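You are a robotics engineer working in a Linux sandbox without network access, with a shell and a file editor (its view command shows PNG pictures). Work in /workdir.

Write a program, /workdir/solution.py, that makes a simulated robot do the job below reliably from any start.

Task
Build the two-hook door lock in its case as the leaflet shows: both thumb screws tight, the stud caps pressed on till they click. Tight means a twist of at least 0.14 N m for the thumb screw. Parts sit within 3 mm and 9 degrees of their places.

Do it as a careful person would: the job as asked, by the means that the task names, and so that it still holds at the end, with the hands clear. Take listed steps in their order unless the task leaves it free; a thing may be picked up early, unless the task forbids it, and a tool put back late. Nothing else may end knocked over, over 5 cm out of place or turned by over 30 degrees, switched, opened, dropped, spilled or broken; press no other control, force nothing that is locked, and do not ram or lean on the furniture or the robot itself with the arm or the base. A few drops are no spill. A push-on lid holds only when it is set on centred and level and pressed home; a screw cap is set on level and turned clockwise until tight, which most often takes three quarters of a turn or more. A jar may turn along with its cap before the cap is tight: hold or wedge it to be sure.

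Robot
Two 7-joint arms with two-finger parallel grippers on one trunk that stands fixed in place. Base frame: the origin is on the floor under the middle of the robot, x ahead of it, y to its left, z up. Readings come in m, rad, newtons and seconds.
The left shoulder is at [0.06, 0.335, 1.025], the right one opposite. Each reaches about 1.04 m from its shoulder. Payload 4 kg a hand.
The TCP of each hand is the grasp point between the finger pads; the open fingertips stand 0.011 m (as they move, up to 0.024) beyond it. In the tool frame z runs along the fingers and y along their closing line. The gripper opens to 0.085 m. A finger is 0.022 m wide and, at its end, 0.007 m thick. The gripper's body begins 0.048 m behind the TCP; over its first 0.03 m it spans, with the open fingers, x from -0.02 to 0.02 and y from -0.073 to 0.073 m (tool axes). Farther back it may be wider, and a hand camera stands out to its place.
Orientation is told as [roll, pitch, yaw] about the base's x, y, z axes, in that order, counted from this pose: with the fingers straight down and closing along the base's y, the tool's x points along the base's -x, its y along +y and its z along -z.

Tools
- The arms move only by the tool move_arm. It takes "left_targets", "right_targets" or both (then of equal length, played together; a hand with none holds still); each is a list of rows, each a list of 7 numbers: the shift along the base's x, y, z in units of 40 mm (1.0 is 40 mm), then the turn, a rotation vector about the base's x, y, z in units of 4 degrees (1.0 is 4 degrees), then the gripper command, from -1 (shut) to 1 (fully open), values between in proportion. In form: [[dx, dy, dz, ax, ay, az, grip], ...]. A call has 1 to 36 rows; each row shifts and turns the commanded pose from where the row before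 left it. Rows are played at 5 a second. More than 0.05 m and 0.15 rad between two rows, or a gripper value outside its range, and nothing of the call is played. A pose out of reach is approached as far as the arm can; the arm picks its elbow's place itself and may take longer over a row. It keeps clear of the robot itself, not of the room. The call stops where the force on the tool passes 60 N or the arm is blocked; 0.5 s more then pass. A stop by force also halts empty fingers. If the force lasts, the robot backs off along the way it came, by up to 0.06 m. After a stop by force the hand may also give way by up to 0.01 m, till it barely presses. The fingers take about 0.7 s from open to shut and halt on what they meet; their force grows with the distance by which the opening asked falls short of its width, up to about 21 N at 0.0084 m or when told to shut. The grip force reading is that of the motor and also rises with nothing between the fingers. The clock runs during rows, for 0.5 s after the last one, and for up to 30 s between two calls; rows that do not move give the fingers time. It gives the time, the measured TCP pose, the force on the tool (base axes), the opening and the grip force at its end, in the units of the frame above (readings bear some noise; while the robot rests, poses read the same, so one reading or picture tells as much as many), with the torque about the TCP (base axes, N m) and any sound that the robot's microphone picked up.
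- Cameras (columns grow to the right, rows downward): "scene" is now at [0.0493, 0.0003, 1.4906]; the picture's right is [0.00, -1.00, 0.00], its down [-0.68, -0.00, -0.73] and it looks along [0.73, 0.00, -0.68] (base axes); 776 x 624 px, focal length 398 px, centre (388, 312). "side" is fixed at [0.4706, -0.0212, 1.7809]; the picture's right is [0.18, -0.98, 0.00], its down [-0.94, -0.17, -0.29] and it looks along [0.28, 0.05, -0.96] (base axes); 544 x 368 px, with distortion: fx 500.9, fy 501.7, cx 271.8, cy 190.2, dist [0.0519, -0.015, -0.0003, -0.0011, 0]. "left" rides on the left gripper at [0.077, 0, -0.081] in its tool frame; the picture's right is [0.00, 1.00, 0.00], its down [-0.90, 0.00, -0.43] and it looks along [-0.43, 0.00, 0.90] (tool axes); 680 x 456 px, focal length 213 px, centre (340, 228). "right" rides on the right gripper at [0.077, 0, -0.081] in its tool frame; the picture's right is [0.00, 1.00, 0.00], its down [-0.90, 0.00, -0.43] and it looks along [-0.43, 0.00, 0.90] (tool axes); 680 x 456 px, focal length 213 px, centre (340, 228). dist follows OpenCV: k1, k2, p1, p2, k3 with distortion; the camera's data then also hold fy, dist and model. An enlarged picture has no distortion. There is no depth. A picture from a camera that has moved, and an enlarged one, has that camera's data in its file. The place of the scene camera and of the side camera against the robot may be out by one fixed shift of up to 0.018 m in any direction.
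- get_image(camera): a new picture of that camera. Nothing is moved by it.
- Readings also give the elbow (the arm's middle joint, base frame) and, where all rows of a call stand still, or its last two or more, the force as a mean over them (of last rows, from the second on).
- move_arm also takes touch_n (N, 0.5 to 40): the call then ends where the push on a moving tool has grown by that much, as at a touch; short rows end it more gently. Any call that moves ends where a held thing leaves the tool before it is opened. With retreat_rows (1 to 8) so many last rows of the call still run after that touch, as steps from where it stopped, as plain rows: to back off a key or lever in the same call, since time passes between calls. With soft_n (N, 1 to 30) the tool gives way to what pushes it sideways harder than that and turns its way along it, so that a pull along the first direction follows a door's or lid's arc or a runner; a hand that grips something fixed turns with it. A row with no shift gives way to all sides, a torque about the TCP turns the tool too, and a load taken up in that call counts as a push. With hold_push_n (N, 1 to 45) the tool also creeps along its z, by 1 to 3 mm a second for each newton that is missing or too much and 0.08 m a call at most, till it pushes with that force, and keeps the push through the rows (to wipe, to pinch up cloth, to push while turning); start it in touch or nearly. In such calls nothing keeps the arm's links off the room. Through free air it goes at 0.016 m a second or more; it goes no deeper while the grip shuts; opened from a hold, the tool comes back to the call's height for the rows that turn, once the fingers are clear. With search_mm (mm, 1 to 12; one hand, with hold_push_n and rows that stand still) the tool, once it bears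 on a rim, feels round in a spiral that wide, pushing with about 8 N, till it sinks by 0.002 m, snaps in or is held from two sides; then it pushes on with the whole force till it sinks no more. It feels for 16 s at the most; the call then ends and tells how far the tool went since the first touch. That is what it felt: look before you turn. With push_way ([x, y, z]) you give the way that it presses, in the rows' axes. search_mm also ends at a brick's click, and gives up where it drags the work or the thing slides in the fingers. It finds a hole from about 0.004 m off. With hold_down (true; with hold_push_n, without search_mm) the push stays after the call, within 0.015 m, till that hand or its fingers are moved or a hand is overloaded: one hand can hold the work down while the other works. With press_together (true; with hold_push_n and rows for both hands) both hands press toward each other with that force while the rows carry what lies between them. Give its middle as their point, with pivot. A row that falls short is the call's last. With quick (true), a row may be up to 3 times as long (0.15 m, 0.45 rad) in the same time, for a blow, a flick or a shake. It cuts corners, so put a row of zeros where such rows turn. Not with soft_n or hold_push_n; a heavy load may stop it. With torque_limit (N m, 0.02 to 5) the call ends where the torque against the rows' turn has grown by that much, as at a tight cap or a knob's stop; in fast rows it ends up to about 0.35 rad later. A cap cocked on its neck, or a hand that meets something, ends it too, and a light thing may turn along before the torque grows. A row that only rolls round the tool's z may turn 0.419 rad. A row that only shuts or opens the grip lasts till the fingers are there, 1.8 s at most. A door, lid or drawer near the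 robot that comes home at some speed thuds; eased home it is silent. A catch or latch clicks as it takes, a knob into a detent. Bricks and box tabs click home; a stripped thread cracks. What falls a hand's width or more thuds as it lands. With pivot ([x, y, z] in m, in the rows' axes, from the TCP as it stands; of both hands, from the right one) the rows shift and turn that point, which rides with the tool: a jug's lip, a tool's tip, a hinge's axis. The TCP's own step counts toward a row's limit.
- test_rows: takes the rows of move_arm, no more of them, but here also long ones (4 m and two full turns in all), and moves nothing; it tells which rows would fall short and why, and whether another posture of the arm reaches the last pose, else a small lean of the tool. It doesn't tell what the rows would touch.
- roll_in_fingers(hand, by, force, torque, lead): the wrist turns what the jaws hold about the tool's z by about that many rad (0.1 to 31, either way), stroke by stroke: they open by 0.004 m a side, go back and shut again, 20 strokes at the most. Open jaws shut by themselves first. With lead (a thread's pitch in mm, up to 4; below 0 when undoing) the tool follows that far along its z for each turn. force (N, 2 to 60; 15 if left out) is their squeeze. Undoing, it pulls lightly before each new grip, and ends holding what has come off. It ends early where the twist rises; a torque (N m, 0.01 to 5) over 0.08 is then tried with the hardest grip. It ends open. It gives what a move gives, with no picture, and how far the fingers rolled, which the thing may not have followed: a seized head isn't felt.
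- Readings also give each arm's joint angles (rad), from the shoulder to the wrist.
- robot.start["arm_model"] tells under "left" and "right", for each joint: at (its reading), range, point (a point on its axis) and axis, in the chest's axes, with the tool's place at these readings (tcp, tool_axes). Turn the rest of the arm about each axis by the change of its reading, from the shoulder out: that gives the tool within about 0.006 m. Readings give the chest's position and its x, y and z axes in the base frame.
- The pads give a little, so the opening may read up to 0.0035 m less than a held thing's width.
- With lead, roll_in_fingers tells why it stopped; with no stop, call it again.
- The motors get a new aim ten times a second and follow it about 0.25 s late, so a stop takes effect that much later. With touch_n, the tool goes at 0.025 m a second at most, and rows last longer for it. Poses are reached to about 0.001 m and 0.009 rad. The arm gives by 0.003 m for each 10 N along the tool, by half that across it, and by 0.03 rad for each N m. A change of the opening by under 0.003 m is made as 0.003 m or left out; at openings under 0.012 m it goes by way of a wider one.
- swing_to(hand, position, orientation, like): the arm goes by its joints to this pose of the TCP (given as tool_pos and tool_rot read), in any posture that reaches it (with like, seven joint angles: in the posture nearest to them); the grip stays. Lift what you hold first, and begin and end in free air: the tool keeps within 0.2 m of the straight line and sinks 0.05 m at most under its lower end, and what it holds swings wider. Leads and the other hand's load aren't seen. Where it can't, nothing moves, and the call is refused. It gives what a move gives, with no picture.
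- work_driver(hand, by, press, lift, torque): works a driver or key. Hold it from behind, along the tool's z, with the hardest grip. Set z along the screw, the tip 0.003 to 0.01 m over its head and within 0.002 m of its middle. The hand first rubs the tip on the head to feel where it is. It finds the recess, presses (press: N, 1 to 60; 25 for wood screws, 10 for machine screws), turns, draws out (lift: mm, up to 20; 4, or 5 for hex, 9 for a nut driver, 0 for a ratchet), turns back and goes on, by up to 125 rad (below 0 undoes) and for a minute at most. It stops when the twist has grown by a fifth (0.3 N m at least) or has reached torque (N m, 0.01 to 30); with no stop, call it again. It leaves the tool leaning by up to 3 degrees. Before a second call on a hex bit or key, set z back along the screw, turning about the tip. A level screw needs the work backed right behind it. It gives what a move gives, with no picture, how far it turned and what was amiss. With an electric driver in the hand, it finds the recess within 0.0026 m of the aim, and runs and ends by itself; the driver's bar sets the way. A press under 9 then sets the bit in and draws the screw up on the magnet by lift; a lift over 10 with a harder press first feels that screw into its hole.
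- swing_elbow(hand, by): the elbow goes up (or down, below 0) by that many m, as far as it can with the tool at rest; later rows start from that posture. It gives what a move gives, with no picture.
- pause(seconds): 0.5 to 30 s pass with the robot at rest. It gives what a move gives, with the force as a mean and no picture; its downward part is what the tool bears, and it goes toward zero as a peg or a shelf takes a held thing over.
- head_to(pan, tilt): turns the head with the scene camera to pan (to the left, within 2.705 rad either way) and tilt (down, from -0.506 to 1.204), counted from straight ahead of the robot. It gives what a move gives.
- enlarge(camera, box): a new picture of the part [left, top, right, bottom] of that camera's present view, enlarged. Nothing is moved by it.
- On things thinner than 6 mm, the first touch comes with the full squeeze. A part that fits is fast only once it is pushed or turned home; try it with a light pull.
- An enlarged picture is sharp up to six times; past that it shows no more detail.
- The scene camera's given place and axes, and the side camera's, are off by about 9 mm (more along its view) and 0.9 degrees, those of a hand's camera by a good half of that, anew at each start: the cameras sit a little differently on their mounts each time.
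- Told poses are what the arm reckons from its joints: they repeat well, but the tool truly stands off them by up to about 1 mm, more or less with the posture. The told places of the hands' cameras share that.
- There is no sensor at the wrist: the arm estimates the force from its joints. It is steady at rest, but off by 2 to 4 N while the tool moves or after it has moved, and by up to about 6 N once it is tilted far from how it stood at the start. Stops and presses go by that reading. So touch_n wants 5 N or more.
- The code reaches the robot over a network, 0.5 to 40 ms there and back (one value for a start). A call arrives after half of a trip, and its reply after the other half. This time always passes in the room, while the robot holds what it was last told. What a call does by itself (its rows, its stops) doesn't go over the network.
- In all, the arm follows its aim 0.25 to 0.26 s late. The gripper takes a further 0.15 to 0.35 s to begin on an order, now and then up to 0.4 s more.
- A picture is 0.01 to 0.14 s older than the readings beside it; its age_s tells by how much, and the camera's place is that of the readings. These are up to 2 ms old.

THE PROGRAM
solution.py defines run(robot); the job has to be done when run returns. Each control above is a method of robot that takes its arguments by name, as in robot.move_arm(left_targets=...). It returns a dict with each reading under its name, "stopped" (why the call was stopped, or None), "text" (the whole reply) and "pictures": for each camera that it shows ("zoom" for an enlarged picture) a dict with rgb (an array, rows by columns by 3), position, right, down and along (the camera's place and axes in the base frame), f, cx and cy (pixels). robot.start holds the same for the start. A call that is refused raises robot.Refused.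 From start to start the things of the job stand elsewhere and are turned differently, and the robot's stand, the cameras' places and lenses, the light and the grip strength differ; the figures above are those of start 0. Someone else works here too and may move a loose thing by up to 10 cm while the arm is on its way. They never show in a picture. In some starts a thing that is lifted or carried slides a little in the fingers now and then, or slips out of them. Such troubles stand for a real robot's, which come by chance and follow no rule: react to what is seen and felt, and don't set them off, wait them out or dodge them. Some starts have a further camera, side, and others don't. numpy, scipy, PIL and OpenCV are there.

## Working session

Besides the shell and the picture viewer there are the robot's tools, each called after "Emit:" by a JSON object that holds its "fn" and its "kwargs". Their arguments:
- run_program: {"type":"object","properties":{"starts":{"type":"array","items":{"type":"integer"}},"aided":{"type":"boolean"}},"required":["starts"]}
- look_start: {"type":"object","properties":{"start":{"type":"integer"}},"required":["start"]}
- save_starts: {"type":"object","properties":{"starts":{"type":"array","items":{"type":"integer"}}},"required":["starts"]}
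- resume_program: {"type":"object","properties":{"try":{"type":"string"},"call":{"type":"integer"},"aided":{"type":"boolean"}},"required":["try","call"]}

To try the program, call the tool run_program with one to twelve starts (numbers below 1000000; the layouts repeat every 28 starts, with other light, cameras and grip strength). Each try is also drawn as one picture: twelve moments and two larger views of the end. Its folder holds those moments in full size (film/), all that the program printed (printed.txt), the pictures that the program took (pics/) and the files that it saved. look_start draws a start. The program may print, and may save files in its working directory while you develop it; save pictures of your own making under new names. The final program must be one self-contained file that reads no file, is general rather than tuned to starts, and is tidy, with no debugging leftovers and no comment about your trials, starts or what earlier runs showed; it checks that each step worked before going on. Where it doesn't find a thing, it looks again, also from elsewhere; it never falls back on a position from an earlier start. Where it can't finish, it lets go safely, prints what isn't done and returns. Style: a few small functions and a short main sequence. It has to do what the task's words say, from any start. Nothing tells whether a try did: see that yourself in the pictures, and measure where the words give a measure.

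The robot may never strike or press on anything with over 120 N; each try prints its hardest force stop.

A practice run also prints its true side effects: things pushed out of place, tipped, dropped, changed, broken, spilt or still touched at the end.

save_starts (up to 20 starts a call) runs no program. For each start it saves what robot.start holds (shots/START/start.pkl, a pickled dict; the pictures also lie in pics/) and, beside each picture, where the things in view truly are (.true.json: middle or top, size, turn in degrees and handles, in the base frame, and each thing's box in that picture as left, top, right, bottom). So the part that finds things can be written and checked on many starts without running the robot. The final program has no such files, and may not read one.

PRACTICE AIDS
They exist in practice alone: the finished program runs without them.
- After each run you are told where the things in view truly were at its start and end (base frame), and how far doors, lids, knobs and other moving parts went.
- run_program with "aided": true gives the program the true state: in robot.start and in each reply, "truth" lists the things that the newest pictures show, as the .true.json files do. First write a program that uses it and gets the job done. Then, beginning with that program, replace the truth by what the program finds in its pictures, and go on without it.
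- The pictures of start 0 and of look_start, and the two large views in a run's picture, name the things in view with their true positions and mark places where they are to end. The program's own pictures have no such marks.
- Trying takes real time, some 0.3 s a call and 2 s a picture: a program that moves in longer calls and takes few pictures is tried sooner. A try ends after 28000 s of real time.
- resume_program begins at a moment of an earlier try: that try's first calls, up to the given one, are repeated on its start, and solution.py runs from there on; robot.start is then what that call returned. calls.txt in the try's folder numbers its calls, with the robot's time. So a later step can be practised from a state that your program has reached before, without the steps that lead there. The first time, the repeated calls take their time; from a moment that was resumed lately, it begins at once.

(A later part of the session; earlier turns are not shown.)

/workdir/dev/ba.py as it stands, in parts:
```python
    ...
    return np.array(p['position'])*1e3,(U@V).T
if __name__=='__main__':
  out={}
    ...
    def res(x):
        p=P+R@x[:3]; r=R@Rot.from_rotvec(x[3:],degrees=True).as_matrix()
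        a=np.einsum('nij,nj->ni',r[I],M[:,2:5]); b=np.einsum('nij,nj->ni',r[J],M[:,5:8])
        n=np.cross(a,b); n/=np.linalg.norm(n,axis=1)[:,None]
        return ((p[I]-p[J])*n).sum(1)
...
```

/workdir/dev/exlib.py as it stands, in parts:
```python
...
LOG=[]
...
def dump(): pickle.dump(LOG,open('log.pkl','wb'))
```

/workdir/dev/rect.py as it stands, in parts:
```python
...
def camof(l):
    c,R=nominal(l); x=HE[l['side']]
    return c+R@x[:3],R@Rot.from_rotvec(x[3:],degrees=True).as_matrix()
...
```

View /workdir/tmp/a.png

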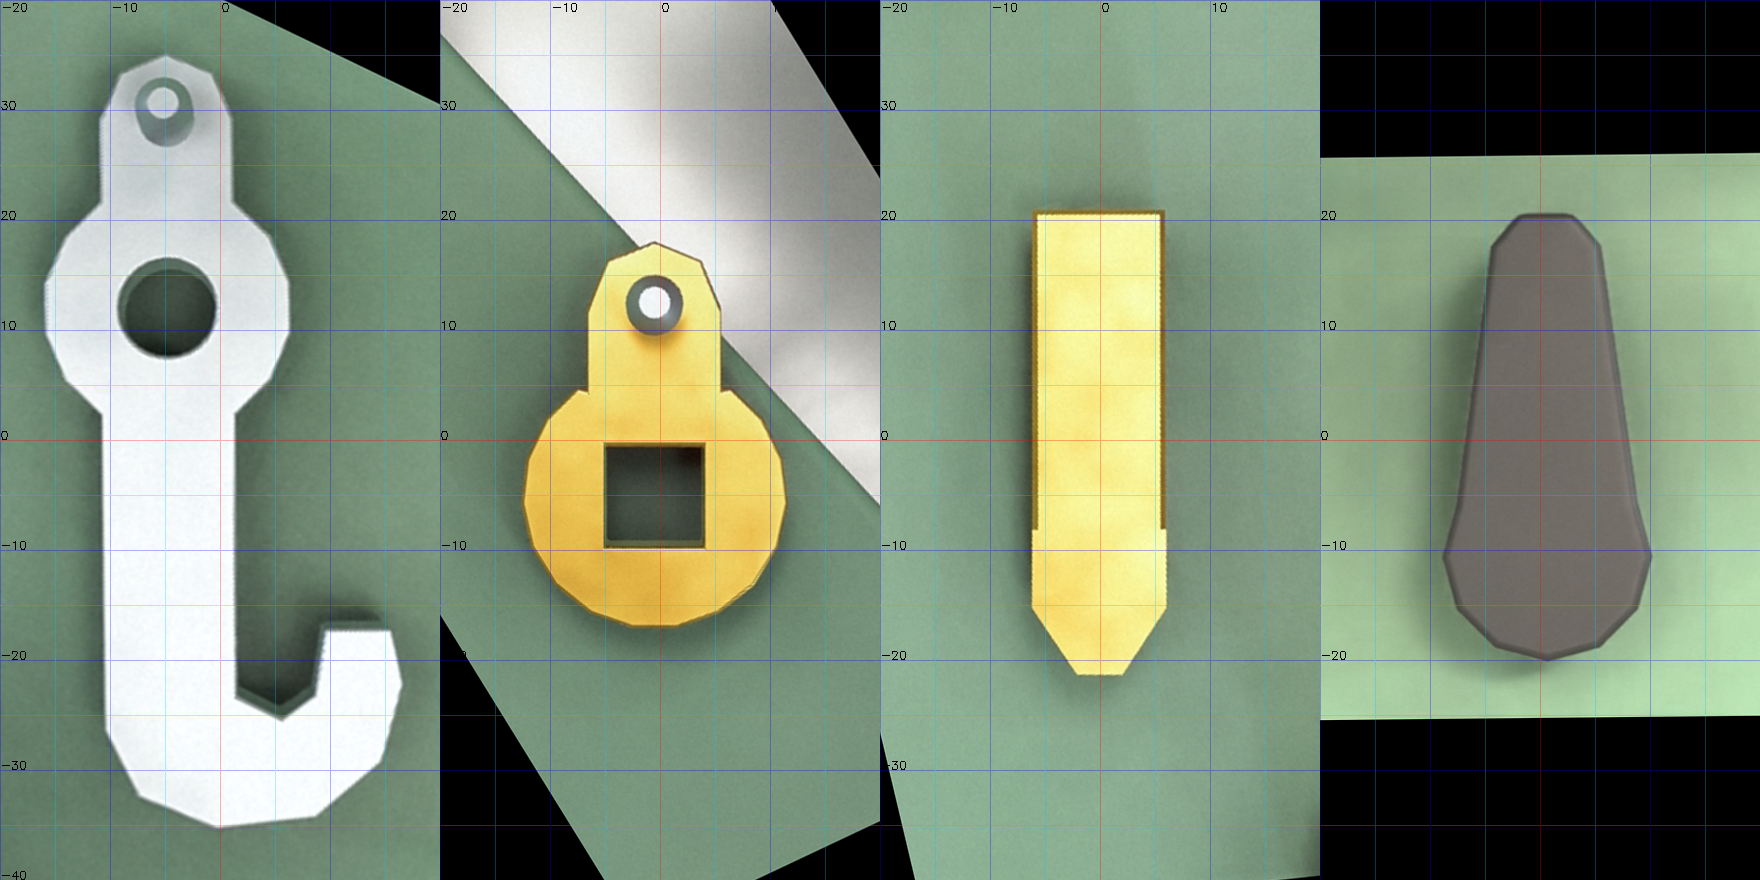

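View /workdir/tmp/b.png

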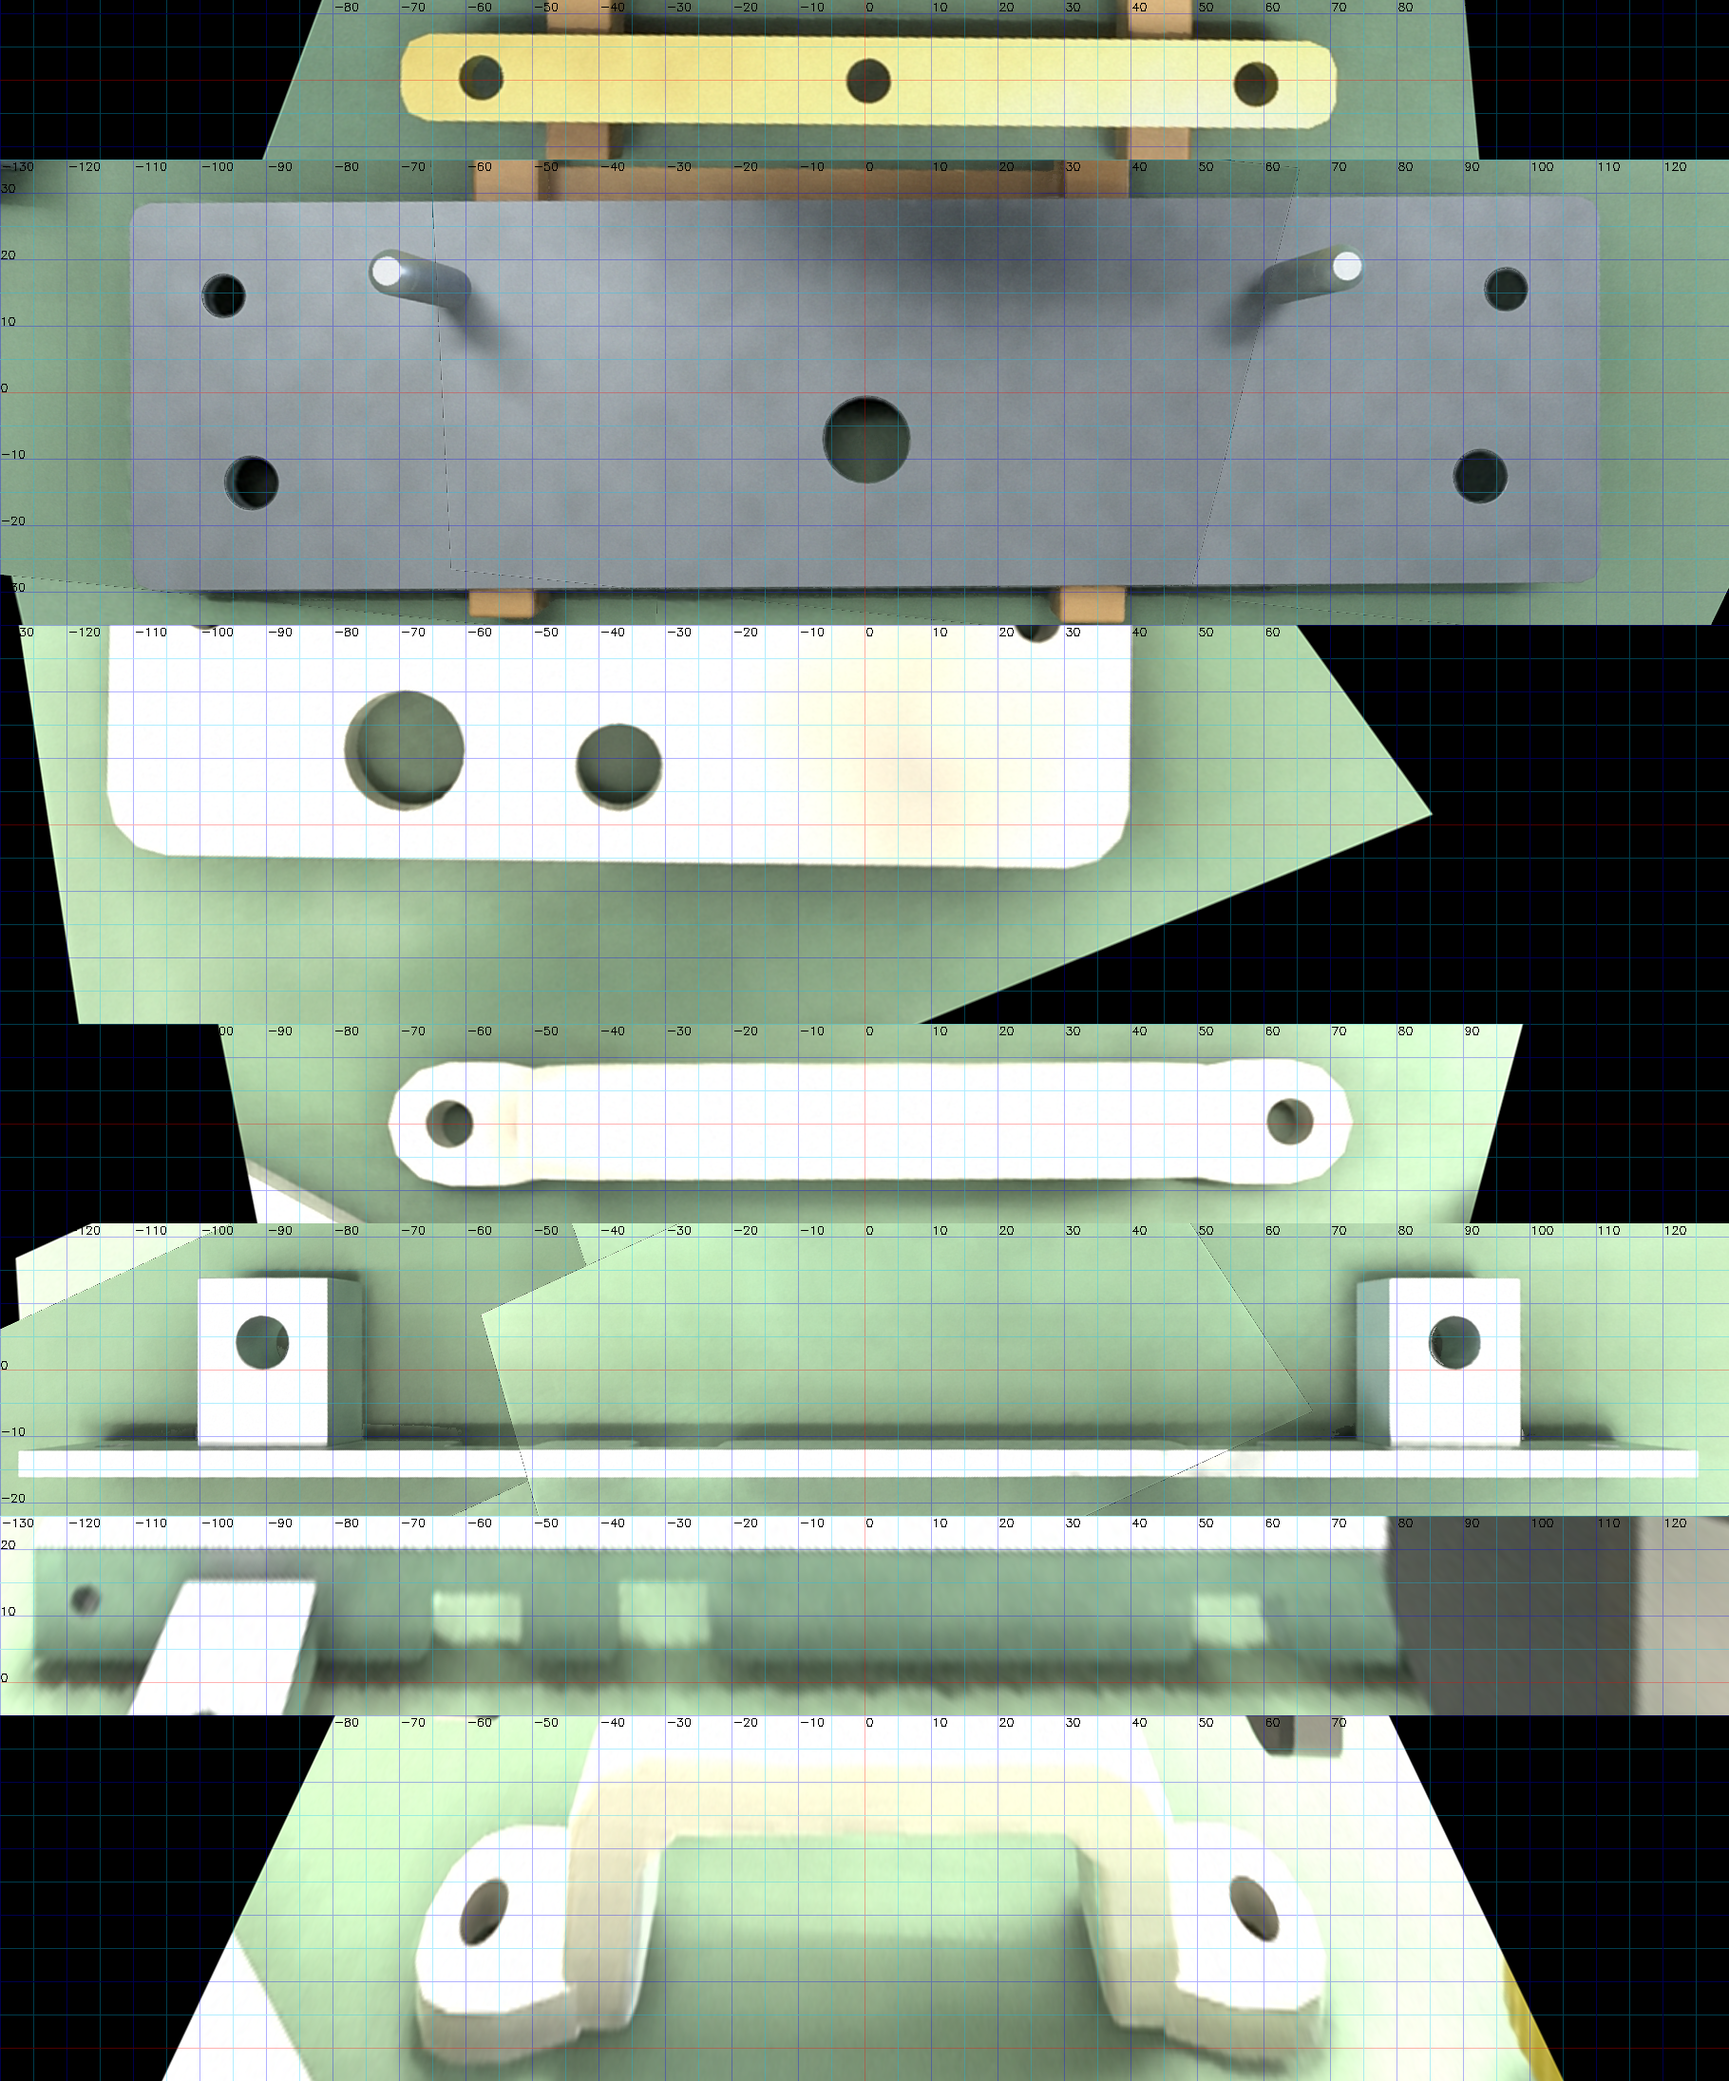

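```bash
cd /workdir; mkdir -p src; cat > src/10_geometry.py <<'EOF'
# ---------------------------------------------------------------- poses and solids

def pose(xyz=(0, 0, 0), yaw=0.0, rot=None):
    """A 4 x 4 pose from a place and either a yaw or a rotation matrix."""
    T = np.eye(4)
    T[:3, :3] = turn((0, 0, yaw)) if rot is None else rot
    T[:3, 3] = xyz
    return T


def turn(vector):
    return Rotation.from_rotvec(np.array(vector, float), degrees=True).as_matrix()


def turn_vector(rot):
    return Rotation.from_matrix(rot[:3, :3]).as_rotvec(degrees=True)


def apply(T, points):
    return np.asarray(points, float) @ T[:3, :3].T + T[:3, 3]


def nudge(T, step):
    """T shifted by step[:3] and turned about its own origin by step[3:]."""
    return pose(T[:3, 3] + step[:3], rot=turn(step[3:]) @ T[:3, :3])


def offset(T, origin):
    """The step that nudges origin to T."""
    return np.r_[T[:3, 3] - origin[:3, 3], turn_vector(T[:3, :3] @ origin[:3, :3].T)]


def unit(v):
    return v / np.maximum(norm(v, axis=-1, keepdims=True), 1e-9)


def heading(degrees):
    return np.array([np.cos(np.radians(degrees)), np.sin(np.radians(degrees))])


def bearing(v):
    return np.degrees(np.arctan2(v[1], v[0]))


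def circle(r, x=0.0, y=0.0, corners=28):
    return heading(np.arange(corners) * 360 / corners).T * r + (x, y)


def rectangle(x0, x1, y0, y1, r=0.0):
    (x0, x1), (y0, y1) = sorted((x0, x1)), sorted((y0, y1))
    corners = np.array([(x1 - r, y1 - r), (x0 + r, y1 - r), (x0 + r, y0 + r), (x1 - r, y0 + r)])
    if not r:
        return corners
    return np.array([c + r * heading(90 * k + a) for k, c in enumerate(corners) for a in (0, 30, 60, 90)])


def mirrored(half):
    """A whole outline from its half at x >= 0."""
    return np.array(list(half) + [(-x, y) for x, y in half[::-1] if x])


class Solid:
    """An outline drawn out from low to high, along z or (sideways) along y.

    top and foot are (height, inset) of a taper at that end; a hole takes material away."""

    def __init__(self, outline, low, high, top=None, foot=None, hole=False, sideways=False):
        outline = np.array(outline, float)
        x, y = outline.T
        if (np.sum(x * np.roll(y, -1) - y * np.roll(x, -1)) < 0) != hole:
            outline = outline[::-1]
        outward = unit(np.roll(outline, -1, 0) - outline)[:, ::-1] * (1, -1)
        before = np.roll(outward, 1, 0)
        mitre = (outward + before) / (1 + np.sum(outward * before, 1))[:, None]
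        levels = [(low, foot[1]), (low + foot[0], 0)] if foot else [(low, 0)]
        levels += [(high - top[0], 0), (high, top[1])] if top else [(high, 0)]
        self.rings = np.array([np.c_[outline - mitre * inset, np.full(len(x), z)] for z, inset in levels])
        self.hole, self.axes = hole, [0, 2, 1] if sideways else [0, 1, 2]

    def edges(self):
        """Every edge as (start, end, normal of one face, normal of the other)."""
        here, ahead = self.rings, np.roll(self.rings, -1, 1)
        sides = unit(np.cross(ahead[:-1] - here[:-1], here[1:] - here[:-1]))
        cap = np.broadcast_to((0.0, 0.0, 1.0), here[:1].shape)
        faces = np.concatenate([-cap, sides, cap])
        around = np.stack([here, ahead, faces[:-1], faces[1:]], 2)
        upright = np.stack([here[:-1], here[1:], sides, np.roll(sides, 1, 1)], 2)
        return np.concatenate([around, upright]).reshape(-1, 4, 3)[..., self.axes]

    def stamp(self, filled, corner):
        """Draws the solid into a voxel grid."""
        grid = filled.transpose(self.axes)
        rings = (self.rings - corner[self.axes]) / VOXEL
        heights = rings[:, 0, 2]
        for k in range(max(0, round(heights[0]) - self.hole), min(grid.shape[2], round(heights[-1]) + 1 + self.hole)):
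            at = np.interp(k, heights, np.arange(len(rings)))
            below = min(int(at), len(rings) - 2)
            outline = rings[below] + (at - below) * (rings[below + 1] - rings[below])
            mask = np.zeros(grid.shape[:2], np.uint8)
            cv2.fillPoly(mask, [np.round(outline[:, 1::-1] * 16).astype(np.int32)], 1, shift=4)
            grid[:, :, k][mask > 0] = not self.hole


class Shape:
    """A rigid body made of solids, with its edges, its inside and points on its skin."""

    def __init__(self, *solids):
        self.solids = solids
        self.edges = np.concatenate([s.edges() for s in solids])
        self.low, self.high = self.edges[:, 0].min(0), self.edges[:, 0].max(0)
        self.middle, self.radius = (self.low + self.high) / 2, norm(self.high - self.low) / 2
        self.corner = self.low - 2 * VOXEL

    @cached_property
    def filled(self):
        grid = np.zeros(np.ceil((self.high - self.corner) / VOXEL).astype(int) + 3, bool)
        for solid in self.solids:
            solid.stamp(grid, self.corner)
        return grid

    @cached_property
    def core(self):
        return ndimage.binary_erosion(self.filled)

    @cached_property
    def skin(self):
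        cells = np.argwhere(self.filled & ~self.core)
        cells = cells[np.random.default_rng(0).permutation(len(cells))]
        points = cells[np.unique(cells // 4, axis=0, return_index=True)[1]] * VOXEL + self.corner
        return np.clip(points, self.low, self.high)

    def hides(self, points, eye):
        """Which of the points lie behind this body as seen from the eye (all in its frame)."""
        way = unit(eye - points) + 1e-9
        cuts = np.stack([(self.low - points) / way, (self.high - points) / way])
        enter, leave = np.maximum(cuts.min(0).max(1), 0.5), cuts.max(0).min(1)
        hidden = np.zeros(len(points), bool)
        crossing = np.flatnonzero(leave > enter)
        if len(crossing):
            steps = np.linspace(enter[crossing], leave[crossing], int(min(70, (leave - enter).max() / 0.7)) + 2)
            cells = np.round((points[crossing] + steps[..., None] * way[crossing] - self.corner) / VOXEL).astype(int)
            hidden[crossing] = self.core[cells[..., 0], cells[..., 1], cells[..., 2]].any(0)
        return hidden
EOF
cat > src/00_head.py <<'EOF'
"""Builds the two-hook door lock. Lengths are in mm and angles in degrees unless a name says otherwise."""
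import itertools
from dataclasses import dataclass, field
from functools import cached_property

import cv2
import numpy as np
from numpy.linalg import inv, norm
from scipy import ndimage
from scipy.spatial.transform import Rotation

VOXEL = 0.5
EOF
cat > dev/pm.py <<'EOF'
# parametric models for offline measurement
import sys; sys.path.insert(0,'/workdir/dev')
exec(open('/workdir/src/00_head.py').read()); exec(open('/workdir/src/10_geometry.py').read())
PAR={}
def P(n,v): return PAR.setdefault(n,float(v))
def pin(n,r,x,y,z0,z1,th,ti): return Solid(circle(P(n+'.r',r),x,y),z0,P(n+'.h',z1),top=(P(n+'.th',th),P(n+'.ti',ti)))
def hole(r,x,y,z0,z1): return Solid(circle(r,x,y),z0,z1,hole=True)
def poly(n,pts): return [(P(f'{n}.{i}x',x) if x else 0,P(f'{n}.{i}y',y)) for i,(x,y) in enumerate(pts)]
def case():
    b=P('case.b',3); H=P('case.H',21); W=P('case.W',31); wi=P('case.wi',28.5); bv=(.4,.4)
    S=[Solid(rectangle(-110,110,-W,W,4),0,b,top=bv),Solid(rectangle(-20,20,wi,W),0,P('case.low',7),top=bv)]
    for s in (-1,1):
        S+=[Solid(rectangle(s*P('case.gap',20),s*110,wi,W),0,H,top=bv),Solid(rectangle(s*P('case.ex',107.5),s*110,P('case.ey',-27),W),0,H,top=bv)]
        px,py=s*P('post.x',96),P('post.y',17)
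        S+=[Solid(circle(P('post.r',7),px,py),b,P('post.h',21),top=(.5,.5)),Solid(circle(P('post.hr',2.6),px,py),8,P('post.h',21),hole=True,top=(.5,.5))]
        S+=[pin('long',3.5,s*P('long.x',92),P('long.y',-11),b,29,3,1.2),pin('piv',4,s*P('piv.x',58),P('piv.y',-5),b,17,3,1.2)]
        for k in (-1,1): S+=[pin('sm',2,s*P('sm.x',58)+k*P('sm.d',9),P('sm.y',-22),b,9,3,1)]
        S+=[pin('sm',2,s*P('hp.x',9),P('hp.y',13),b,9,3,1)]
        gx=s*P('gp.x',32); gw=P('gp.w',12); gy=P('gp.y',16.5); t=P('pk.t',2.5)
        S+=[Solid(rectangle(gx-gw,gx+gw,gy,wi),b,P('gp.h',8)),Solid(rectangle(gx-gw+t,gx+gw-t,gy+t,wi),b,P('gp.h',8),hole=True,top=(P('pk.th',2.5),P('pk.ti',1.2)))]
    x,y,w,d=P('dp.x',30),P('dp.y',-11),P('dp.w',11.3),P('dp.d',12.3)
    S+=[Solid(rectangle(x-w,x+w,y-d,y+d),b,P('dp.h',7)),Solid(rectangle(x-w+t,x+w-t,y-d+t,y+d-t),b,P('dp.h',7),hole=True,top=(P('pk.th',2.5),P('pk.ti',1.2)))]
    x,w,y1,y0=P('pp.x',-29),P('pp.w',9),P('pp.y1',4),P('pp.y0',-25)
    S+=[Solid([(x-w,y0),(x-w+t,y0),(x-w+t,y1-t),(x+w-t,y1-t),(x+w-t,y0),(x+w,y0),(x+w,y1),(x-w,y1)],b,P('pp.h',7))]
    return S
def hook():
    half=poly('hook',[(6,-9.6),(9.3,-6.4),(11.1,-2.2),(11.1,2.2),(9.3,6.4),(6,9.6),(6,17),(4.2,21.2),(0,23)])
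    j=poly('hookj',[(-6,-38.3),(-2.8,-44.3),(4.3,-47.3),(13.2,-46.3),(19.2,-41.3),(21.2,-34.3),(20.2,-29.3),(14.2,-29.3),(13.2,-35.3),(10.2,-37.4),(6,-35.4)])
    h=P('hook.h',8)
    return [Solid(list(mirrored(half))+j,0,h,top=(.3,.3)),hole(P('hook.hr',4.5),0,0,0,h),pin('hookpin',2.6,0,P('hookpin.y',17),h,17,3,1.2)]
def hub():
    half=poly('hub',[(2,-11.6),(6,-10.3),(9.2,-7.6),(11.2,-4),(11.9,.01),(11.3,3.8),(9.7,7.2),(6.9,9.8),(6,9.7),(6,17),(4.2,21.3),(0,23)])
    h=P('hub.h',8); a=P('hub.sq',4.5)
    return [Solid(mirrored(half),0,h,top=(.3,.3)),Solid(rectangle(-a,a,-a,a),0,h,hole=True,top=(.3,.3)),pin('hubpin',2.6,0,P('hubpin.y',17),h,17,3,1.2)]
def plunger():
    w=P('pl.w',6); return [Solid(mirrored([(P('pl.tw',2),-P('pl.l',21)),(w,P('pl.s',-15)),(w,P('pl.l',21))]),0,P('pl.h',11),top=(.25,.25))]
def guide(): return [Solid(rectangle(-P('g.x',9),P('g.x',9),-P('g.y',4),P('g.y',4)),0,P('g.h',16),top=(.5,.5),foot=(.5,.5))]
def detent(): return [Solid(rectangle(-P('d.x',8),P('d.x',8),-P('d.y',9),P('d.y',9)),0,P('d.h',13),top=(.5,.5),foot=(.5,.5))]
def bar():
    h=P('bar.h',6); return [Solid(rectangle(-P('bar.x',70),P('bar.x',70),-P('bar.y',6.5),P('bar.y',6.5),P('bar.r',5)),0,h,top=(.3,.3))]+[hole(P('bar.hr',3.3),k*P('bar.hx',58),0,0,h) for k in (-1,0,1)]
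def cover():
    h=P('cv.h',3); S=[Solid(rectangle(-110,110,-P('cv.y',29),P('cv.y',29),4),0,h,top=(.3,.3)),hole(P('cv.cr',6.5),0,P('cv.cy',-7),0,h)]
    for s in (-1,1): S+=[hole(P('cv.ar',3.2),s*P('cv.ax',96),P('cv.ay',15),0,h),hole(P('cv.br',4),s*P('cv.bx',92),P('cv.by',-13),0,h),pin('stud',3,s*P('stud.x',62),P('stud.y',15),h,28,3,1)]
    return S
def back():
    h=P('bk.h',9); S=[Solid(rectangle(-76,76,-P('bk.y',24),P('bk.y',24),P('bk.r',9)),0,h,top=(.5,.5)),hole(P('bk.cr',6.5),0,P('bk.cy',-9),0,h),hole(P('bk.kr',9),P('bk.kx',-32),P('bk.ky',-7),0,h)]
    return S+[hole(P('bk.sr',3.5),s*P('bk.sx',62),P('bk.sy',13),0,h) for s in (-1,1)]
def handle():
    h=P('hd.h',8); w=P('hd.w',7)
    S=[Solid(mirrored(poly('hd',[(36,.01),(46,.01),(46,30),(42,38),(34,42)])[2:][::-1]+[(P('hd.1x',46),0),(P('hd.0x',36),0)]+poly('hdi',[(35,28),(31,32)]))[::1],-w,w,sideways=True,top=(1,1),foot=(1,1))]
    f=poly('hf',[(44,7),(53,9),(62,9),(66.5,7.8),(69.8,4.5)]); f=f+[(P('hf.t',71),0)]+[(x,-y) for x,y in f[::-1]]
    for s in (-1,1): S+=[Solid(np.array(f)*(s,1),0,h,top=(.5,.5)),hole(P('hd.hr',3.5),s*P('hd.hx',62),0,0,h)]
    return S
def face():
    H=P('f.H',18); o=[(-125,0)]
    for x,w,h in ((-P('f.nx',58),P('f.nw',7.5),P('f.nh',10)),(P('f.px',-29),P('f.pw',7.5),P('f.ph',12)),(P('f.nx',58),P('f.nw',7.5),P('f.nh',10))): o+=[(x-w,0),(x-w,h),(x+w,h),(x+w,0)]
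    o+=[(125,0),(125,H),(-125,H)]
    S=[Solid(o,P('f.y0',-20),P('f.y1',-16),sideways=True)]
    for s in (-1,1):
        x=s*P('f.tx',92); w=P('f.tw',10); th=P('f.th',14)
        S+=[Solid(rectangle(x-w,x+w,P('f.y1',-16),P('f.ty',10)),0,th),hole(P('f.hr',4),x,0,0,th)]
    return S
def lever():
    half=poly('lv',[(0,-9.5),(4.7,-8.2),(8.2,-4.7),(9.5,.01),(8,5.5),(5,28),(2.6,31)])
    return [Solid(mirrored(half),0,P('lv.h',16),top=(.6,.6))]
def cyl(): return [Solid(circle(P('cy.r',8.5),corners=40),0,P('cy.h',22),top=(P('cy.b',.7),P('cy.b',.7)),foot=(P('cy.fh',.7),P('cy.fi',.7)))]
def cap(): return [Solid(circle(P('cap.r',7),corners=40),0,P('cap.h',11),top=(P('cap.th',1),P('cap.ti',2)))]
def screw(): return [Solid(circle(P('sc.r',10),corners=40),P('sc.z',12),P('sc.h',24),top=(.7,.7),foot=(.7,.7)),Solid(circle(P('sc.sr',2.5)),0,P('sc.z',12))]
def spindle():
    a=P('sp.a',4); return [Solid(rectangle(-a,a,-a,a),0,P('sp.h',43),top=(P('sp.th',2.5),P('sp.ti',1.5)))]
MODELS=dict(case=case,hook=hook,hub=hub,plunger=plunger,guide=guide,detent=detent,bar=bar,cover=cover,back=back,handle=handle,face=face,lever=lever,cyl=cyl,cap=cap,screw=screw,spindle=spindle)
EOF
cat > src/30_vision.py <<'EOF'
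# ---------------------------------------------------------------- fitting shapes to pictures

class View:
    """A picture with its camera's pose, and the bodies that may stand in front of what is sought."""

    def __init__(self, picture, camera, gripper=()):
        self.rgb = np.asarray(picture["rgb"], np.float32)
        self.camera, self.eye, self.gripper = camera, camera[:3, 3], list(gripper)
        self.f, self.centre = picture["f"], np.array([picture["cx"], picture["cy"]]) - 0.5
        self.size = np.array(self.rgb.shape[1::-1])
        self.blurred = {}

    def project(self, points):
        local = (points - self.eye) @ self.camera[:3, :3]
        return self.f * local[..., :2] / np.maximum(local[..., 2:], 1.0) + self.centre

    def pixel_slopes(self, points):
        """How each point's pixel moves with the point: N x 2 x 3."""
        axes = self.camera[:3, :3].T
        local = (points - self.eye) @ axes.T
        return self.f / local[:, 2, None, None] * (axes[:2] - (local[:, :2] / local[:, 2:])[..., None] * axes[2])

    def scale(self, point):
        """Pixels per mm at a point."""
        return self.f / max(1.0, (point - self.eye) @ self.camera[:3, 2])

    def colours(self, pixels, blur=0.8):
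        if blur not in self.blurred:
            self.blurred[blur] = cv2.GaussianBlur(self.rgb, (0, 0), blur)
        flat = pixels.reshape(len(pixels), -1, 2).astype(np.float32)
        values = cv2.remap(self.blurred[blur], flat, None, cv2.INTER_LINEAR, borderMode=cv2.BORDER_REPLICATE)
        return values.reshape(pixels.shape[:-1] + (3,))

    def shows(self, points, others=()):
        """Which points are in the picture and behind neither the gripper nor the other (shape, pose) pairs."""
        pixels = self.project(points)
        shown = np.all((pixels > 3) & (pixels < self.size - 4), 1)
        for shape, T in self.gripper + list(others):
            back = inv(T)
            shown[shown] = ~shape.hides(apply(back, points[shown]), apply(back, self.eye))
        return shown


def contour(shape, T, view, others=(), spacing=4.0, most=500):
    """Points along the visible contours of a shape, their normals in the picture and their places on the edges."""
    start, end, one, other = shape.edges.transpose(1, 0, 2)
    sight = apply(inv(T), view.eye) - start
    facing = np.sum(one * sight, 1) > 0, np.sum(other * sight, 1) > 0
    rims = np.flatnonzero(facing[0] != facing[1])
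    a, b = apply(T, start[rims]), apply(T, end[rims])
    run = view.project(b) - view.project(a)
    length = np.minimum(norm(run, axis=1), 3000) + 1e-9
    ends = np.cumsum(length)
    marks = np.arange(spacing / 2, ends[-1], max(spacing, ends[-1] / (3 * most)))
    k = np.searchsorted(ends, marks)
    part = 1 - (ends[k] - marks) / length[k]
    points = a[k] + part[:, None] * (b - a)[k]
    keep = np.flatnonzero(view.shows(points, [(shape, T)] + list(others)))
    keep = keep[::len(keep) // most + 1]
    points, k, part = points[keep], k[keep], part[keep]
    normals = unit(run[k])[:, ::-1] * (1, -1)
    outward = np.einsum("nij,nj->ni", view.pixel_slopes(points), (one + other)[rims[k]] @ T[:3, :3].T)
    normals *= np.where(np.sum(normals * outward, 1) < 0, -1, 1)[:, None]
    return points, normals, (rims[k], part)


def edges_across(view, points, normals, reach):
    """The edges in the picture along each normal: their offsets in pixels and their strengths from 0 to 1."""
    along = np.arange(-reach - 2, reach + 3)
    across = normals[:, None, ::-1] * (1, -1) * np.array([-1.5, 0, 1.5])[:, None]
    pixels = view.project(points)[:, None, None] + along[:, None, None] * normals[:, None, None] + across[:, None]
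    profile = view.colours(pixels).mean(2)
    slope = norm(profile[:, 2:] - profile[:, :-2], axis=2) / 2
    left, mid, right = slope[:, :-2], slope[:, 1:-1], slope[:, 2:]
    peak = (mid > left) & (mid >= right)
    where = along[2:-2] + np.where(peak, (left - right) / np.minimum(2 * (left - 2 * mid + right), -1e-6), 0)
    rival = ndimage.maximum_filter1d(mid, 9, axis=1)
    return where, peak * mid ** 2 / (mid ** 2 + 6.0 ** 2) * (mid / (rival + 1e-6)) ** 2


def pose_slopes(view, points, T):
    """How each point's pixel moves with a nudge of T: N x 2 x 6."""
    slopes = view.pixel_slopes(points)
    return np.concatenate([slopes, np.radians(np.cross((points - T[:3, 3])[:, None], slopes))], 2)
EOF
cat > dev/meas.py <<'EOF'
from pm import *
from rect import LOG,camof,mont
import pickle,os
exec(open('/workdir/src/30_vision.py').read())
def gripper(w,Tt):
    tip=11+13*(1-(w/85)**2.2)
    S=Shape(Solid(rectangle(-12.5,12.5,-1,14),-45,1.5),Solid(rectangle(-22,22,-6,40),-75,-36))
    return [(S,Tt@pose((0,0,tip),y)@pose((0,w/2,0))) for y in (0,180)]
GR=gripper(85,np.eye(4))
def view(i):
    l=LOG[i]; c,R=camof(l); Tt=pose(l['p']*1e3,rot=l['R'])
    return View(l['pic'],pose(c,rot=R),[(s,Tt@T) for s,T in GR])
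def at(x,y,yaw,dx=0,dy=0,z=0): return pose((x,y,740+z),yaw)@pose((dx,dy,0))
def idx(tag,lo=0,hi=999): return [i for i,l in enumerate(LOG) if l['tag']==tag and lo<=i<=hi]
OBJ=[('case',at(752,8,-94),idx('case')),('hook',at(619,213,-76,-5,12),idx('hook',0,30)),('hook',at(707,395,4,-5,12),idx('hook',60)),('hub',at(541,234,137,0,-5.5),idx('hub')),
('plunger',at(586,359,170),idx('plunger')),('guide',at(683,174,-177),idx('guide',0,40)),('guide',at(598,67,54),idx('guide',80)),('detent',at(564,411,-107),idx('detent')),('bar',at(743,239,-90.4,z=10),idx('bar')),
('cover',at(825,248,90,z=10),idx('cover')),('back',at(767,-224,-104),idx('back',0,148)),('handle',at(679,-191,105),idx('handle')),('face',at(612,-102,-92,0,5),idx('face')),('lever',at(705,-384,85,0,-10.5),idx('lever')),
('cyl',at(604,-307,0),idx('cyl')),('cap',None,idx('cap')),('screw',None,idx('screw',0,190)),('screw',None,idx('screw',200)),('spindle',at(835,-305,-90,z=4),idx('spindle'))]
def backproj(i,u,z):
    v=view(i); r=v.camera[:3,:3]@[*((np.array(u)-v.centre)/v.f),1]; return v.eye+r*(740+z-v.eye[2])/r[2]
def crop(u,k,r): return ((u[0]-320*k)/.8+140,(u[1]-320*r)/.8+28)
for n,(i,u,z) in ((15,(129,crop((192,838),0,2),11)),(16,(177,crop((362,1167),1,3),24)),(17,(221,crop((1552,1085),4,3),24))):
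    p=backproj(i,u,z); OBJ[n]=(OBJ[n][0],at(p[0],p[1],0),OBJ[n][2])
def draw(v,shape,T,others=()):
    im=v.rgb[:,:,::-1].astype(np.uint8).copy(); p,n,_=contour(shape,T,v,others,spacing=5,most=900)
    for u in v.project(p): cv2.circle(im,tuple(np.round(u*16).astype(int)),14,(255,0,255),-1,cv2.LINE_AA,4)
    return im
def measure(name,show=False):
    objs=[o for o in OBJ if o[0]==name]; MODELS[name]()
    V=[(k,i,view(i)) for k,o in enumerate(objs) for i in o[2]]
    G=sorted({(k,tuple(LOG[i]['p'])) for k,i,v in V}); gi=[G.index((k,tuple(LOG[i]['p']))) for k,i,v in V]
    base=np.concatenate([s.edges() for s in MODELS[name]()]); names=[]
    for n in list(PAR):
        PAR[n]+=.01
        if abs(np.concatenate([s.edges() for s in MODELS[name]()])-base).max()>1e-6: names.append(n)
        PAR[n]-=.01
    p0=np.array([PAR[n] for n in names]); D=np.zeros((len(G),6)); O=np.zeros((len(objs),6)); ng,no,npar=len(G)*6,len(objs)*6,len(names)
    for it,sig in enumerate([2,2,1.5,1.5,1,1,.7,.7,.5,.5,.35,.35,.25,.25,.2,.15,.15,.15]):
        sh=Shape(*MODELS[name]()); dE=[]
        for n in names:
            PAR[n]+=.01; dE.append((np.concatenate([s.edges() for s in MODELS[name]()])-sh.edges)[:,:2]/.01); PAR[n]-=.01
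        dE=np.array(dE); A=np.zeros((ng+no+npar+1,)*2); b=np.zeros(len(A)); st=[]
        for (k,i,v),g in zip(V,gi):
            T=nudge(objs[k][1],O[k]+D[g]); p,n,(e,t)=contour(sh,T,v)
            if len(p)<5: continue
            sc=v.scale(T[:3,3]); s=max(sig*sc,.8)
            w,S=edges_across(v,p,n,int(3*s)+1); W=S*np.exp(-w**2/2/s/s); tot=W.sum(1); r=(W*w).sum(1)/(tot+1e-9); wt=tot/(tot+.15)
            J=np.zeros((len(p),len(A))); j=np.einsum('ni,nij->nj',n,pose_slopes(v,p,T)); J[:,g*6:g*6+6]=j; J[:,ng+k*6:ng+k*6+6]=j
            J[:,ng+no:-1]=np.einsum('pnj,nj->np',(dE[:,e,0]*(1-t)[:,None]+dE[:,e,1]*t[:,None])@T[:3,:3].T,j[:,:3]); J[:,-1]=0
            q=wt/(s*s*4); A+=J.T@(J*q[:,None]); b+=J.T@(q*r); st.append((i,round(float(np.mean(wt>.5)),2),round(float(np.sqrt(np.average(r*r,weights=wt))/sc),2)))
        cur=np.r_[D.ravel(),O.ravel(),np.array([PAR[n] for n in names])-p0,0]
        pr=1/np.r_[np.tile([1,1,1,.2,.2,.2],len(G)),np.tile([5,5,2,.2,.2,3],len(objs)),np.full(npar,1. if it>3 else .02),1]**2
        x=cur+np.linalg.solve(A+np.diag(pr),b-pr*cur); D=x[:ng].reshape(-1,6); O=x[ng:ng+no].reshape(-1,6)
        for n,val in zip(names,p0+x[ng+no:-1]): PAR[n]=val
    sd=np.sqrt(np.diag(np.linalg.inv(A+np.diag(pr))))[ng+no:-1]
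    print('==',name,'O',O.round(1).tolist(),'D rms',np.sqrt((D**2).mean(0)).round(2),st[:6])
    print(' '.join(f'{n}={PAR[n]:.2f}'+('?' if s>.3 else '') for n,s in zip(names,sd)))
    sh=Shape(*MODELS[name]())
    return [draw(v,sh,nudge(objs[k][1],O[k]+D[g])) for (k,i,v),g in zip(V,gi)]
if __name__=='__main__':
    for n in sys.argv[1:] or MODELS:
        ims=measure(n); pickle.dump(ims,open(f'/workdir/tmp/m_{n}.pkl','wb'))
EOF
cd dev; time python3 meas.py
```

```text
== case O [[-0.6, 0.1, 3.6, 0.1, 0.1, 0.3]] D rms [0.36 0.22 0.44 0.22 0.2  0.1 ] [(183, 0.8, 0.3), (184, 0.89, 0.13), (185, 0.83, 0.13), (187, 0.84, 0.27), (188, 0.66, 0.13), (189, 0.86, 0.12)]
case.b=0.84 case.H=18.88 case.W=30.93 case.wi=28.04 case.low=5.54 case.gap=20.24 case.ex=107.11 case.ey=-26.40 post.x=96.08 post.y=16.93 post.r=6.45 post.h=19.07 post.hr=2.80 long.x=92.06 long.y=-11.06 long.r=3.53 long.h=28.16? long.th=3.33? long.ti=2.06? piv.x=58.03 piv.y=-5.07 piv.r=4.02 piv.h=18.00? piv.th=2.80? piv.ti=1.47? sm.x=58.04 sm.d=8.72 sm.y=-22.09 sm.r=2.03 sm.h=7.86? sm.th=3.56? sm.ti=2.04? hp.x=8.71 hp.y=12.86 gp.x=32.16 gp.w=11.86 gp.y=16.77 pk.t=1.69 gp.h=3.75 pk.th=2.95 pk.ti=0.88 dp.x=28.90 dp.y=-10.47 dp.w=10.93 dp.d=11.59 dp.h=4.19 pp.x=-28.99 pp.w=8.33 pp.y1=4.23 pp.y0=-25.11 pp.h=3.19
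== hook O [[0.4, -0.4, 0.6, -0.0, 0.0, 0.3], [0.5, -0.6, 0.5, 0.0, 0.0, 0.3]] D rms [0.26 0.18 0.44 0.04 0.03 0.03] [(21, 0.93, 0.07), (23, 0.9, 0.08), (25, 0.93, 0.05), (27, 0.95, 0.08), (67, 0.96, 0.06), (69, 0.93, 0.06)]
hook.0x=5.96 hook.0y=-9.62 hook.1x=9.22 hook.1y=-6.31 hook.2x=11.01 hook.2y=-2.28 hook.3x=10.98 hook.3y=2.35 hook.4x=9.22 hook.4y=6.39 hook.5x=5.98 hook.5y=9.66 hook.6x=5.91 hook.6y=17.10 hook.7x=4.10 hook.7y=21.29 hook.8y=22.95 hookj.0x=-5.86 hookj.0y=-38.15 hookj.1x=-2.80 hookj.1y=-44.12 hookj.2x=4.17 hookj.2y=-47.00 hookj.3x=13.11 hookj.3y=-46.01 hookj.4x=19.03 hookj.4y=-40.97 hookj.5x=21.01 hookj.5y=-34.10 hookj.6x=19.99 hookj.6y=-29.29 hookj.7x=14.19 hookj.7y=-29.09 hookj.8x=13.06 hookj.8y=-35.11 hookj.9x=10.08 hookj.9y=-37.09 hookj.10x=6.00 hookj.10y=-35.08 hook.h=9.07 hook.hr=4.49 hookpin.y=17.08 hookpin.r=2.51 hookpin.h=17.48? hookpin.th=2.12? hookpin.ti=1.63?
== hub O [[0.0, -0.8, 0.5, -0.1, 0.0, 0.0]] D rms [0.07 0.21 0.47 0.07 0.05 0.04] [(13, 0.96, 0.07), (15, 1.0, 0.08), (17, 0.94, 0.08), (19, 0.92, 0.08)]
hub.0x=2.09 hub.0y=-11.80 hub.1x=5.76 hub.1y=-10.46 hub.2x=8.97 hub.2y=-7.90 hub.3x=11.06 hub.3y=-4.41? hub.4x=11.87 hub.4y=-0.48? hub.5x=11.39 hub.5y=3.35? hub.6x=9.64 hub.6y=6.87? hub.7x=7.08 hub.7y=9.44 hub.8x=6.06 hub.8y=9.65 hub.9x=5.95 hub.9y=16.90 hub.10x=4.18 hub.10y=21.22 hub.11y=22.76 hub.h=9.15 hub.sq=4.66 hubpin.y=16.99 hubpin.r=2.55 hubpin.h=17.45? hubpin.th=2.30? hubpin.ti=1.56?
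== plunger O [[0.3, 0.2, 0.9, 0.0, 0.2, 0.1]] D rms [0.22 0.14 0.74 0.02 0.11 0.01] [(83, 0.82, 0.09), (85, 0.87, 0.08), (87, 0.86, 0.08), (89, 0.87, 0.09)]
pl.w=5.65 pl.tw=2.06 pl.l=20.95 pl.s=-15.59 pl.h=10.97
== guide O [[0.4, -1.0, 0.7, -0.0, 0.0, -0.3], [-0.4, -0.5, 0.7, 0.0, -0.0, 0.1]] D rms [0.21 0.19 0.2  0.01 0.01 0.01] [(29, 1.0, 0.03), (31, 1.0, 0.02), (33, 0.98, 0.04), (35, 0.99, 0.03), (91, 0.99, 0.03), (93, 1.0, 0.01)]
g.x=9.07 g.y=4.01 g.h=15.65
== detent O [[-0.2, -0.5, 0.9, -0.0, -0.0, -0.5]] D rms [0.24 0.17 0.19 0.01 0.   0.01] [(75, 1.0, 0.02), (77, 1.0, 0.02), (79, 1.0, 0.02), (81, 1.0, 0.01)]
d.x=8.04 d.y=9.03 d.h=13.58
== bar O [[-0.3, -0.6, 0.7, -0.0, 0.1, -0.1]] D rms [0.2  0.07 0.08 0.07 0.06 0.01] [(37, 0.74, 0.09), (38, 0.96, 0.06), (39, 0.96, 0.06), (41, 0.93, 0.08), (42, 0.97, 0.05), (43, 0.97, 0.06)]
bar.h=6.18 bar.x=70.09? bar.y=6.54 bar.r=4.45 bar.hr=3.40 bar.hx=58.07
== cover O [[-0.1, 0.0, 3.5, 0.0, -0.0, 0.3]] D rms [0.08 0.11 0.29 0.09 0.1  0.04] [(54, 0.97, 0.13), (55, 0.97, 0.05), (56, 1.0, 0.05), (58, 0.99, 0.12), (59, 0.97, 0.05), (60, 0.98, 0.03)]
cv.h=0.38 cv.y=28.99 cv.cr=6.53 cv.cy=-7.00 cv.ar=3.29 cv.ax=95.97 cv.ay=15.03 cv.br=4.10 cv.bx=91.97 cv.by=-12.95 stud.x=61.97 stud.y=15.99 stud.r=3.04 stud.h=25.91? stud.th=3.68? stud.ti=1.27
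== back O [[-0.3, 0.6, 2.0, -0.1, -0.3, 0.1]] D rms [0.03 0.02 0.3  0.2  0.17 0.01] [(141, 0.96, 0.21), (142, 0.97, 0.05), (143, 0.96, 0.11), (145, 0.97, 0.12), (146, 0.98, 0.05), (147, 0.99, 0.06)]
bk.h=8.87 bk.y=24.05 bk.r=9.12 bk.cr=6.55 bk.cy=-10.02 bk.kr=9.03 bk.kx=-31.93 bk.ky=-8.00 bk.sr=3.56 bk.sx=61.83 bk.sy=12.93
== handle O [[-0.0, 0.8, 1.3, 0.0, -0.0, 0.2]] D rms [0.29 0.48 0.61 0.34 0.36 0.08] [(158, 0.91, 0.17), (159, 0.94, 0.12), (160, 0.92, 0.12), (162, 0.9, 0.2), (163, 0.95, 0.12), (164, 0.91, 0.09)]
hd.h=7.89 hd.w=7.01 hd.0x=36.30 hd.1x=47.07 hd.2x=46.11 hd.2y=29.82? hd.3x=41.99 hd.3y=38.25 hd.4x=33.82 hd.4y=41.88 hdi.0x=33.88 hdi.0y=25.38? hdi.1x=29.31? hdi.1y=29.55 hf.0x=44.37 hf.0y=7.24 hf.1x=53.99? hf.1y=9.12 hf.2x=61.96? hf.2y=9.18 hf.3x=66.71 hf.3y=8.00 hf.4x=70.07 hf.4y=4.62 hf.t=71.35 hd.hr=3.54 hd.hx=62.11
== face O [[-0.7, 0.7, 1.8, -0.0, -0.0, 0.0]] D rms [0.2  0.2  0.13 0.07 0.2  0.02] [(200, 0.83, 0.22), (201, 0.96, 0.05), (202, 0.9, 0.06), (204, 0.74, 0.3), (205, 0.94, 0.05), (206, 0.89, 0.08)]
f.H=17.78 f.nx=57.97 f.nw=7.06 f.nh=10.10 f.px=-28.91 f.pw=7.09 f.ph=12.07 f.y0=-20.12 f.y1=-16.06 f.tx=92.02 f.tw=10.00 f.th=11.77 f.ty=9.96 f.hr=4.06
== lever O [[0.1, 0.7, 1.5, 0.0, 0.0, 0.2]] D rms [0.04 0.23 0.15 0.04 0.01 0.05] [(119, 1.0, 0.05), (121, 1.0, 0.02), (123, 1.0, 0.03), (125, 1.0, 0.04)]
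lv.0y=-9.33? lv.1x=4.57 lv.1y=-8.11? lv.2x=8.17 lv.2y=-4.73? lv.3x=9.45 lv.3y=0.04? lv.4x=8.13 lv.4y=5.09? lv.5x=4.95 lv.5y=28.05? lv.6x=2.36 lv.6y=31.09? lv.h=16.53
== cyl O [[-0.1, 0.1, 0.2, 0.0, -0.0, 0.8]] D rms [0.39 0.12 0.77 0.02 0.02 0.  ] [(111, 0.84, 0.08), (113, 0.88, 0.12), (115, 0.84, 0.09), (117, 0.83, 0.08)]
cy.r=8.44 cy.h=20.70? cy.b=2.00? cy.fh=1.77? cy.fi=1.13?
== cap O [[-0.2, -0.4, 1.7, -0.0, 0.0, 0.4]] D rms [0.2  0.36 0.28 0.01 0.01 0.  ] [(127, 1.0, 0.03), (129, 1.0, 0.02), (131, 1.0, 0.01), (133, 1.0, 0.05)]
cap.r=7.00 cap.h=11.10? cap.th=0.90? cap.ti=2.00?
== screw O [[-0.3, -0.3, 0.7, 0.0, 0.1, -0.2], [-0.4, 0.1, 1.0, -0.1, -0.0, -0.4]] D rms [0.21 0.3  1.67 0.02 0.03 0.  ] [(175, 0.99, 0.1), (177, 0.87, 0.14), (179, 1.0, 0.09), (181, 0.98, 0.08), (217, 0.99, 0.09), (219, 1.0, 0.08)]
sc.r=9.87 sc.z=11.74? sc.h=22.12? sc.sr=1.86
== spindle O [[-0.3, 0.9, 1.9, -0.0, 0.0, -0.0]] D rms [0.13 0.36 0.64 0.02 0.   0.02] [(135, 0.63, 0.08), (137, 0.86, 0.08), (139, 0.69, 0.09)]
sp.a=4.03 sp.h=43.49? sp.th=2.01? sp.ti=1.50?
real	0m17.018s
user	0m22.814s
sys	0m0.632s
```

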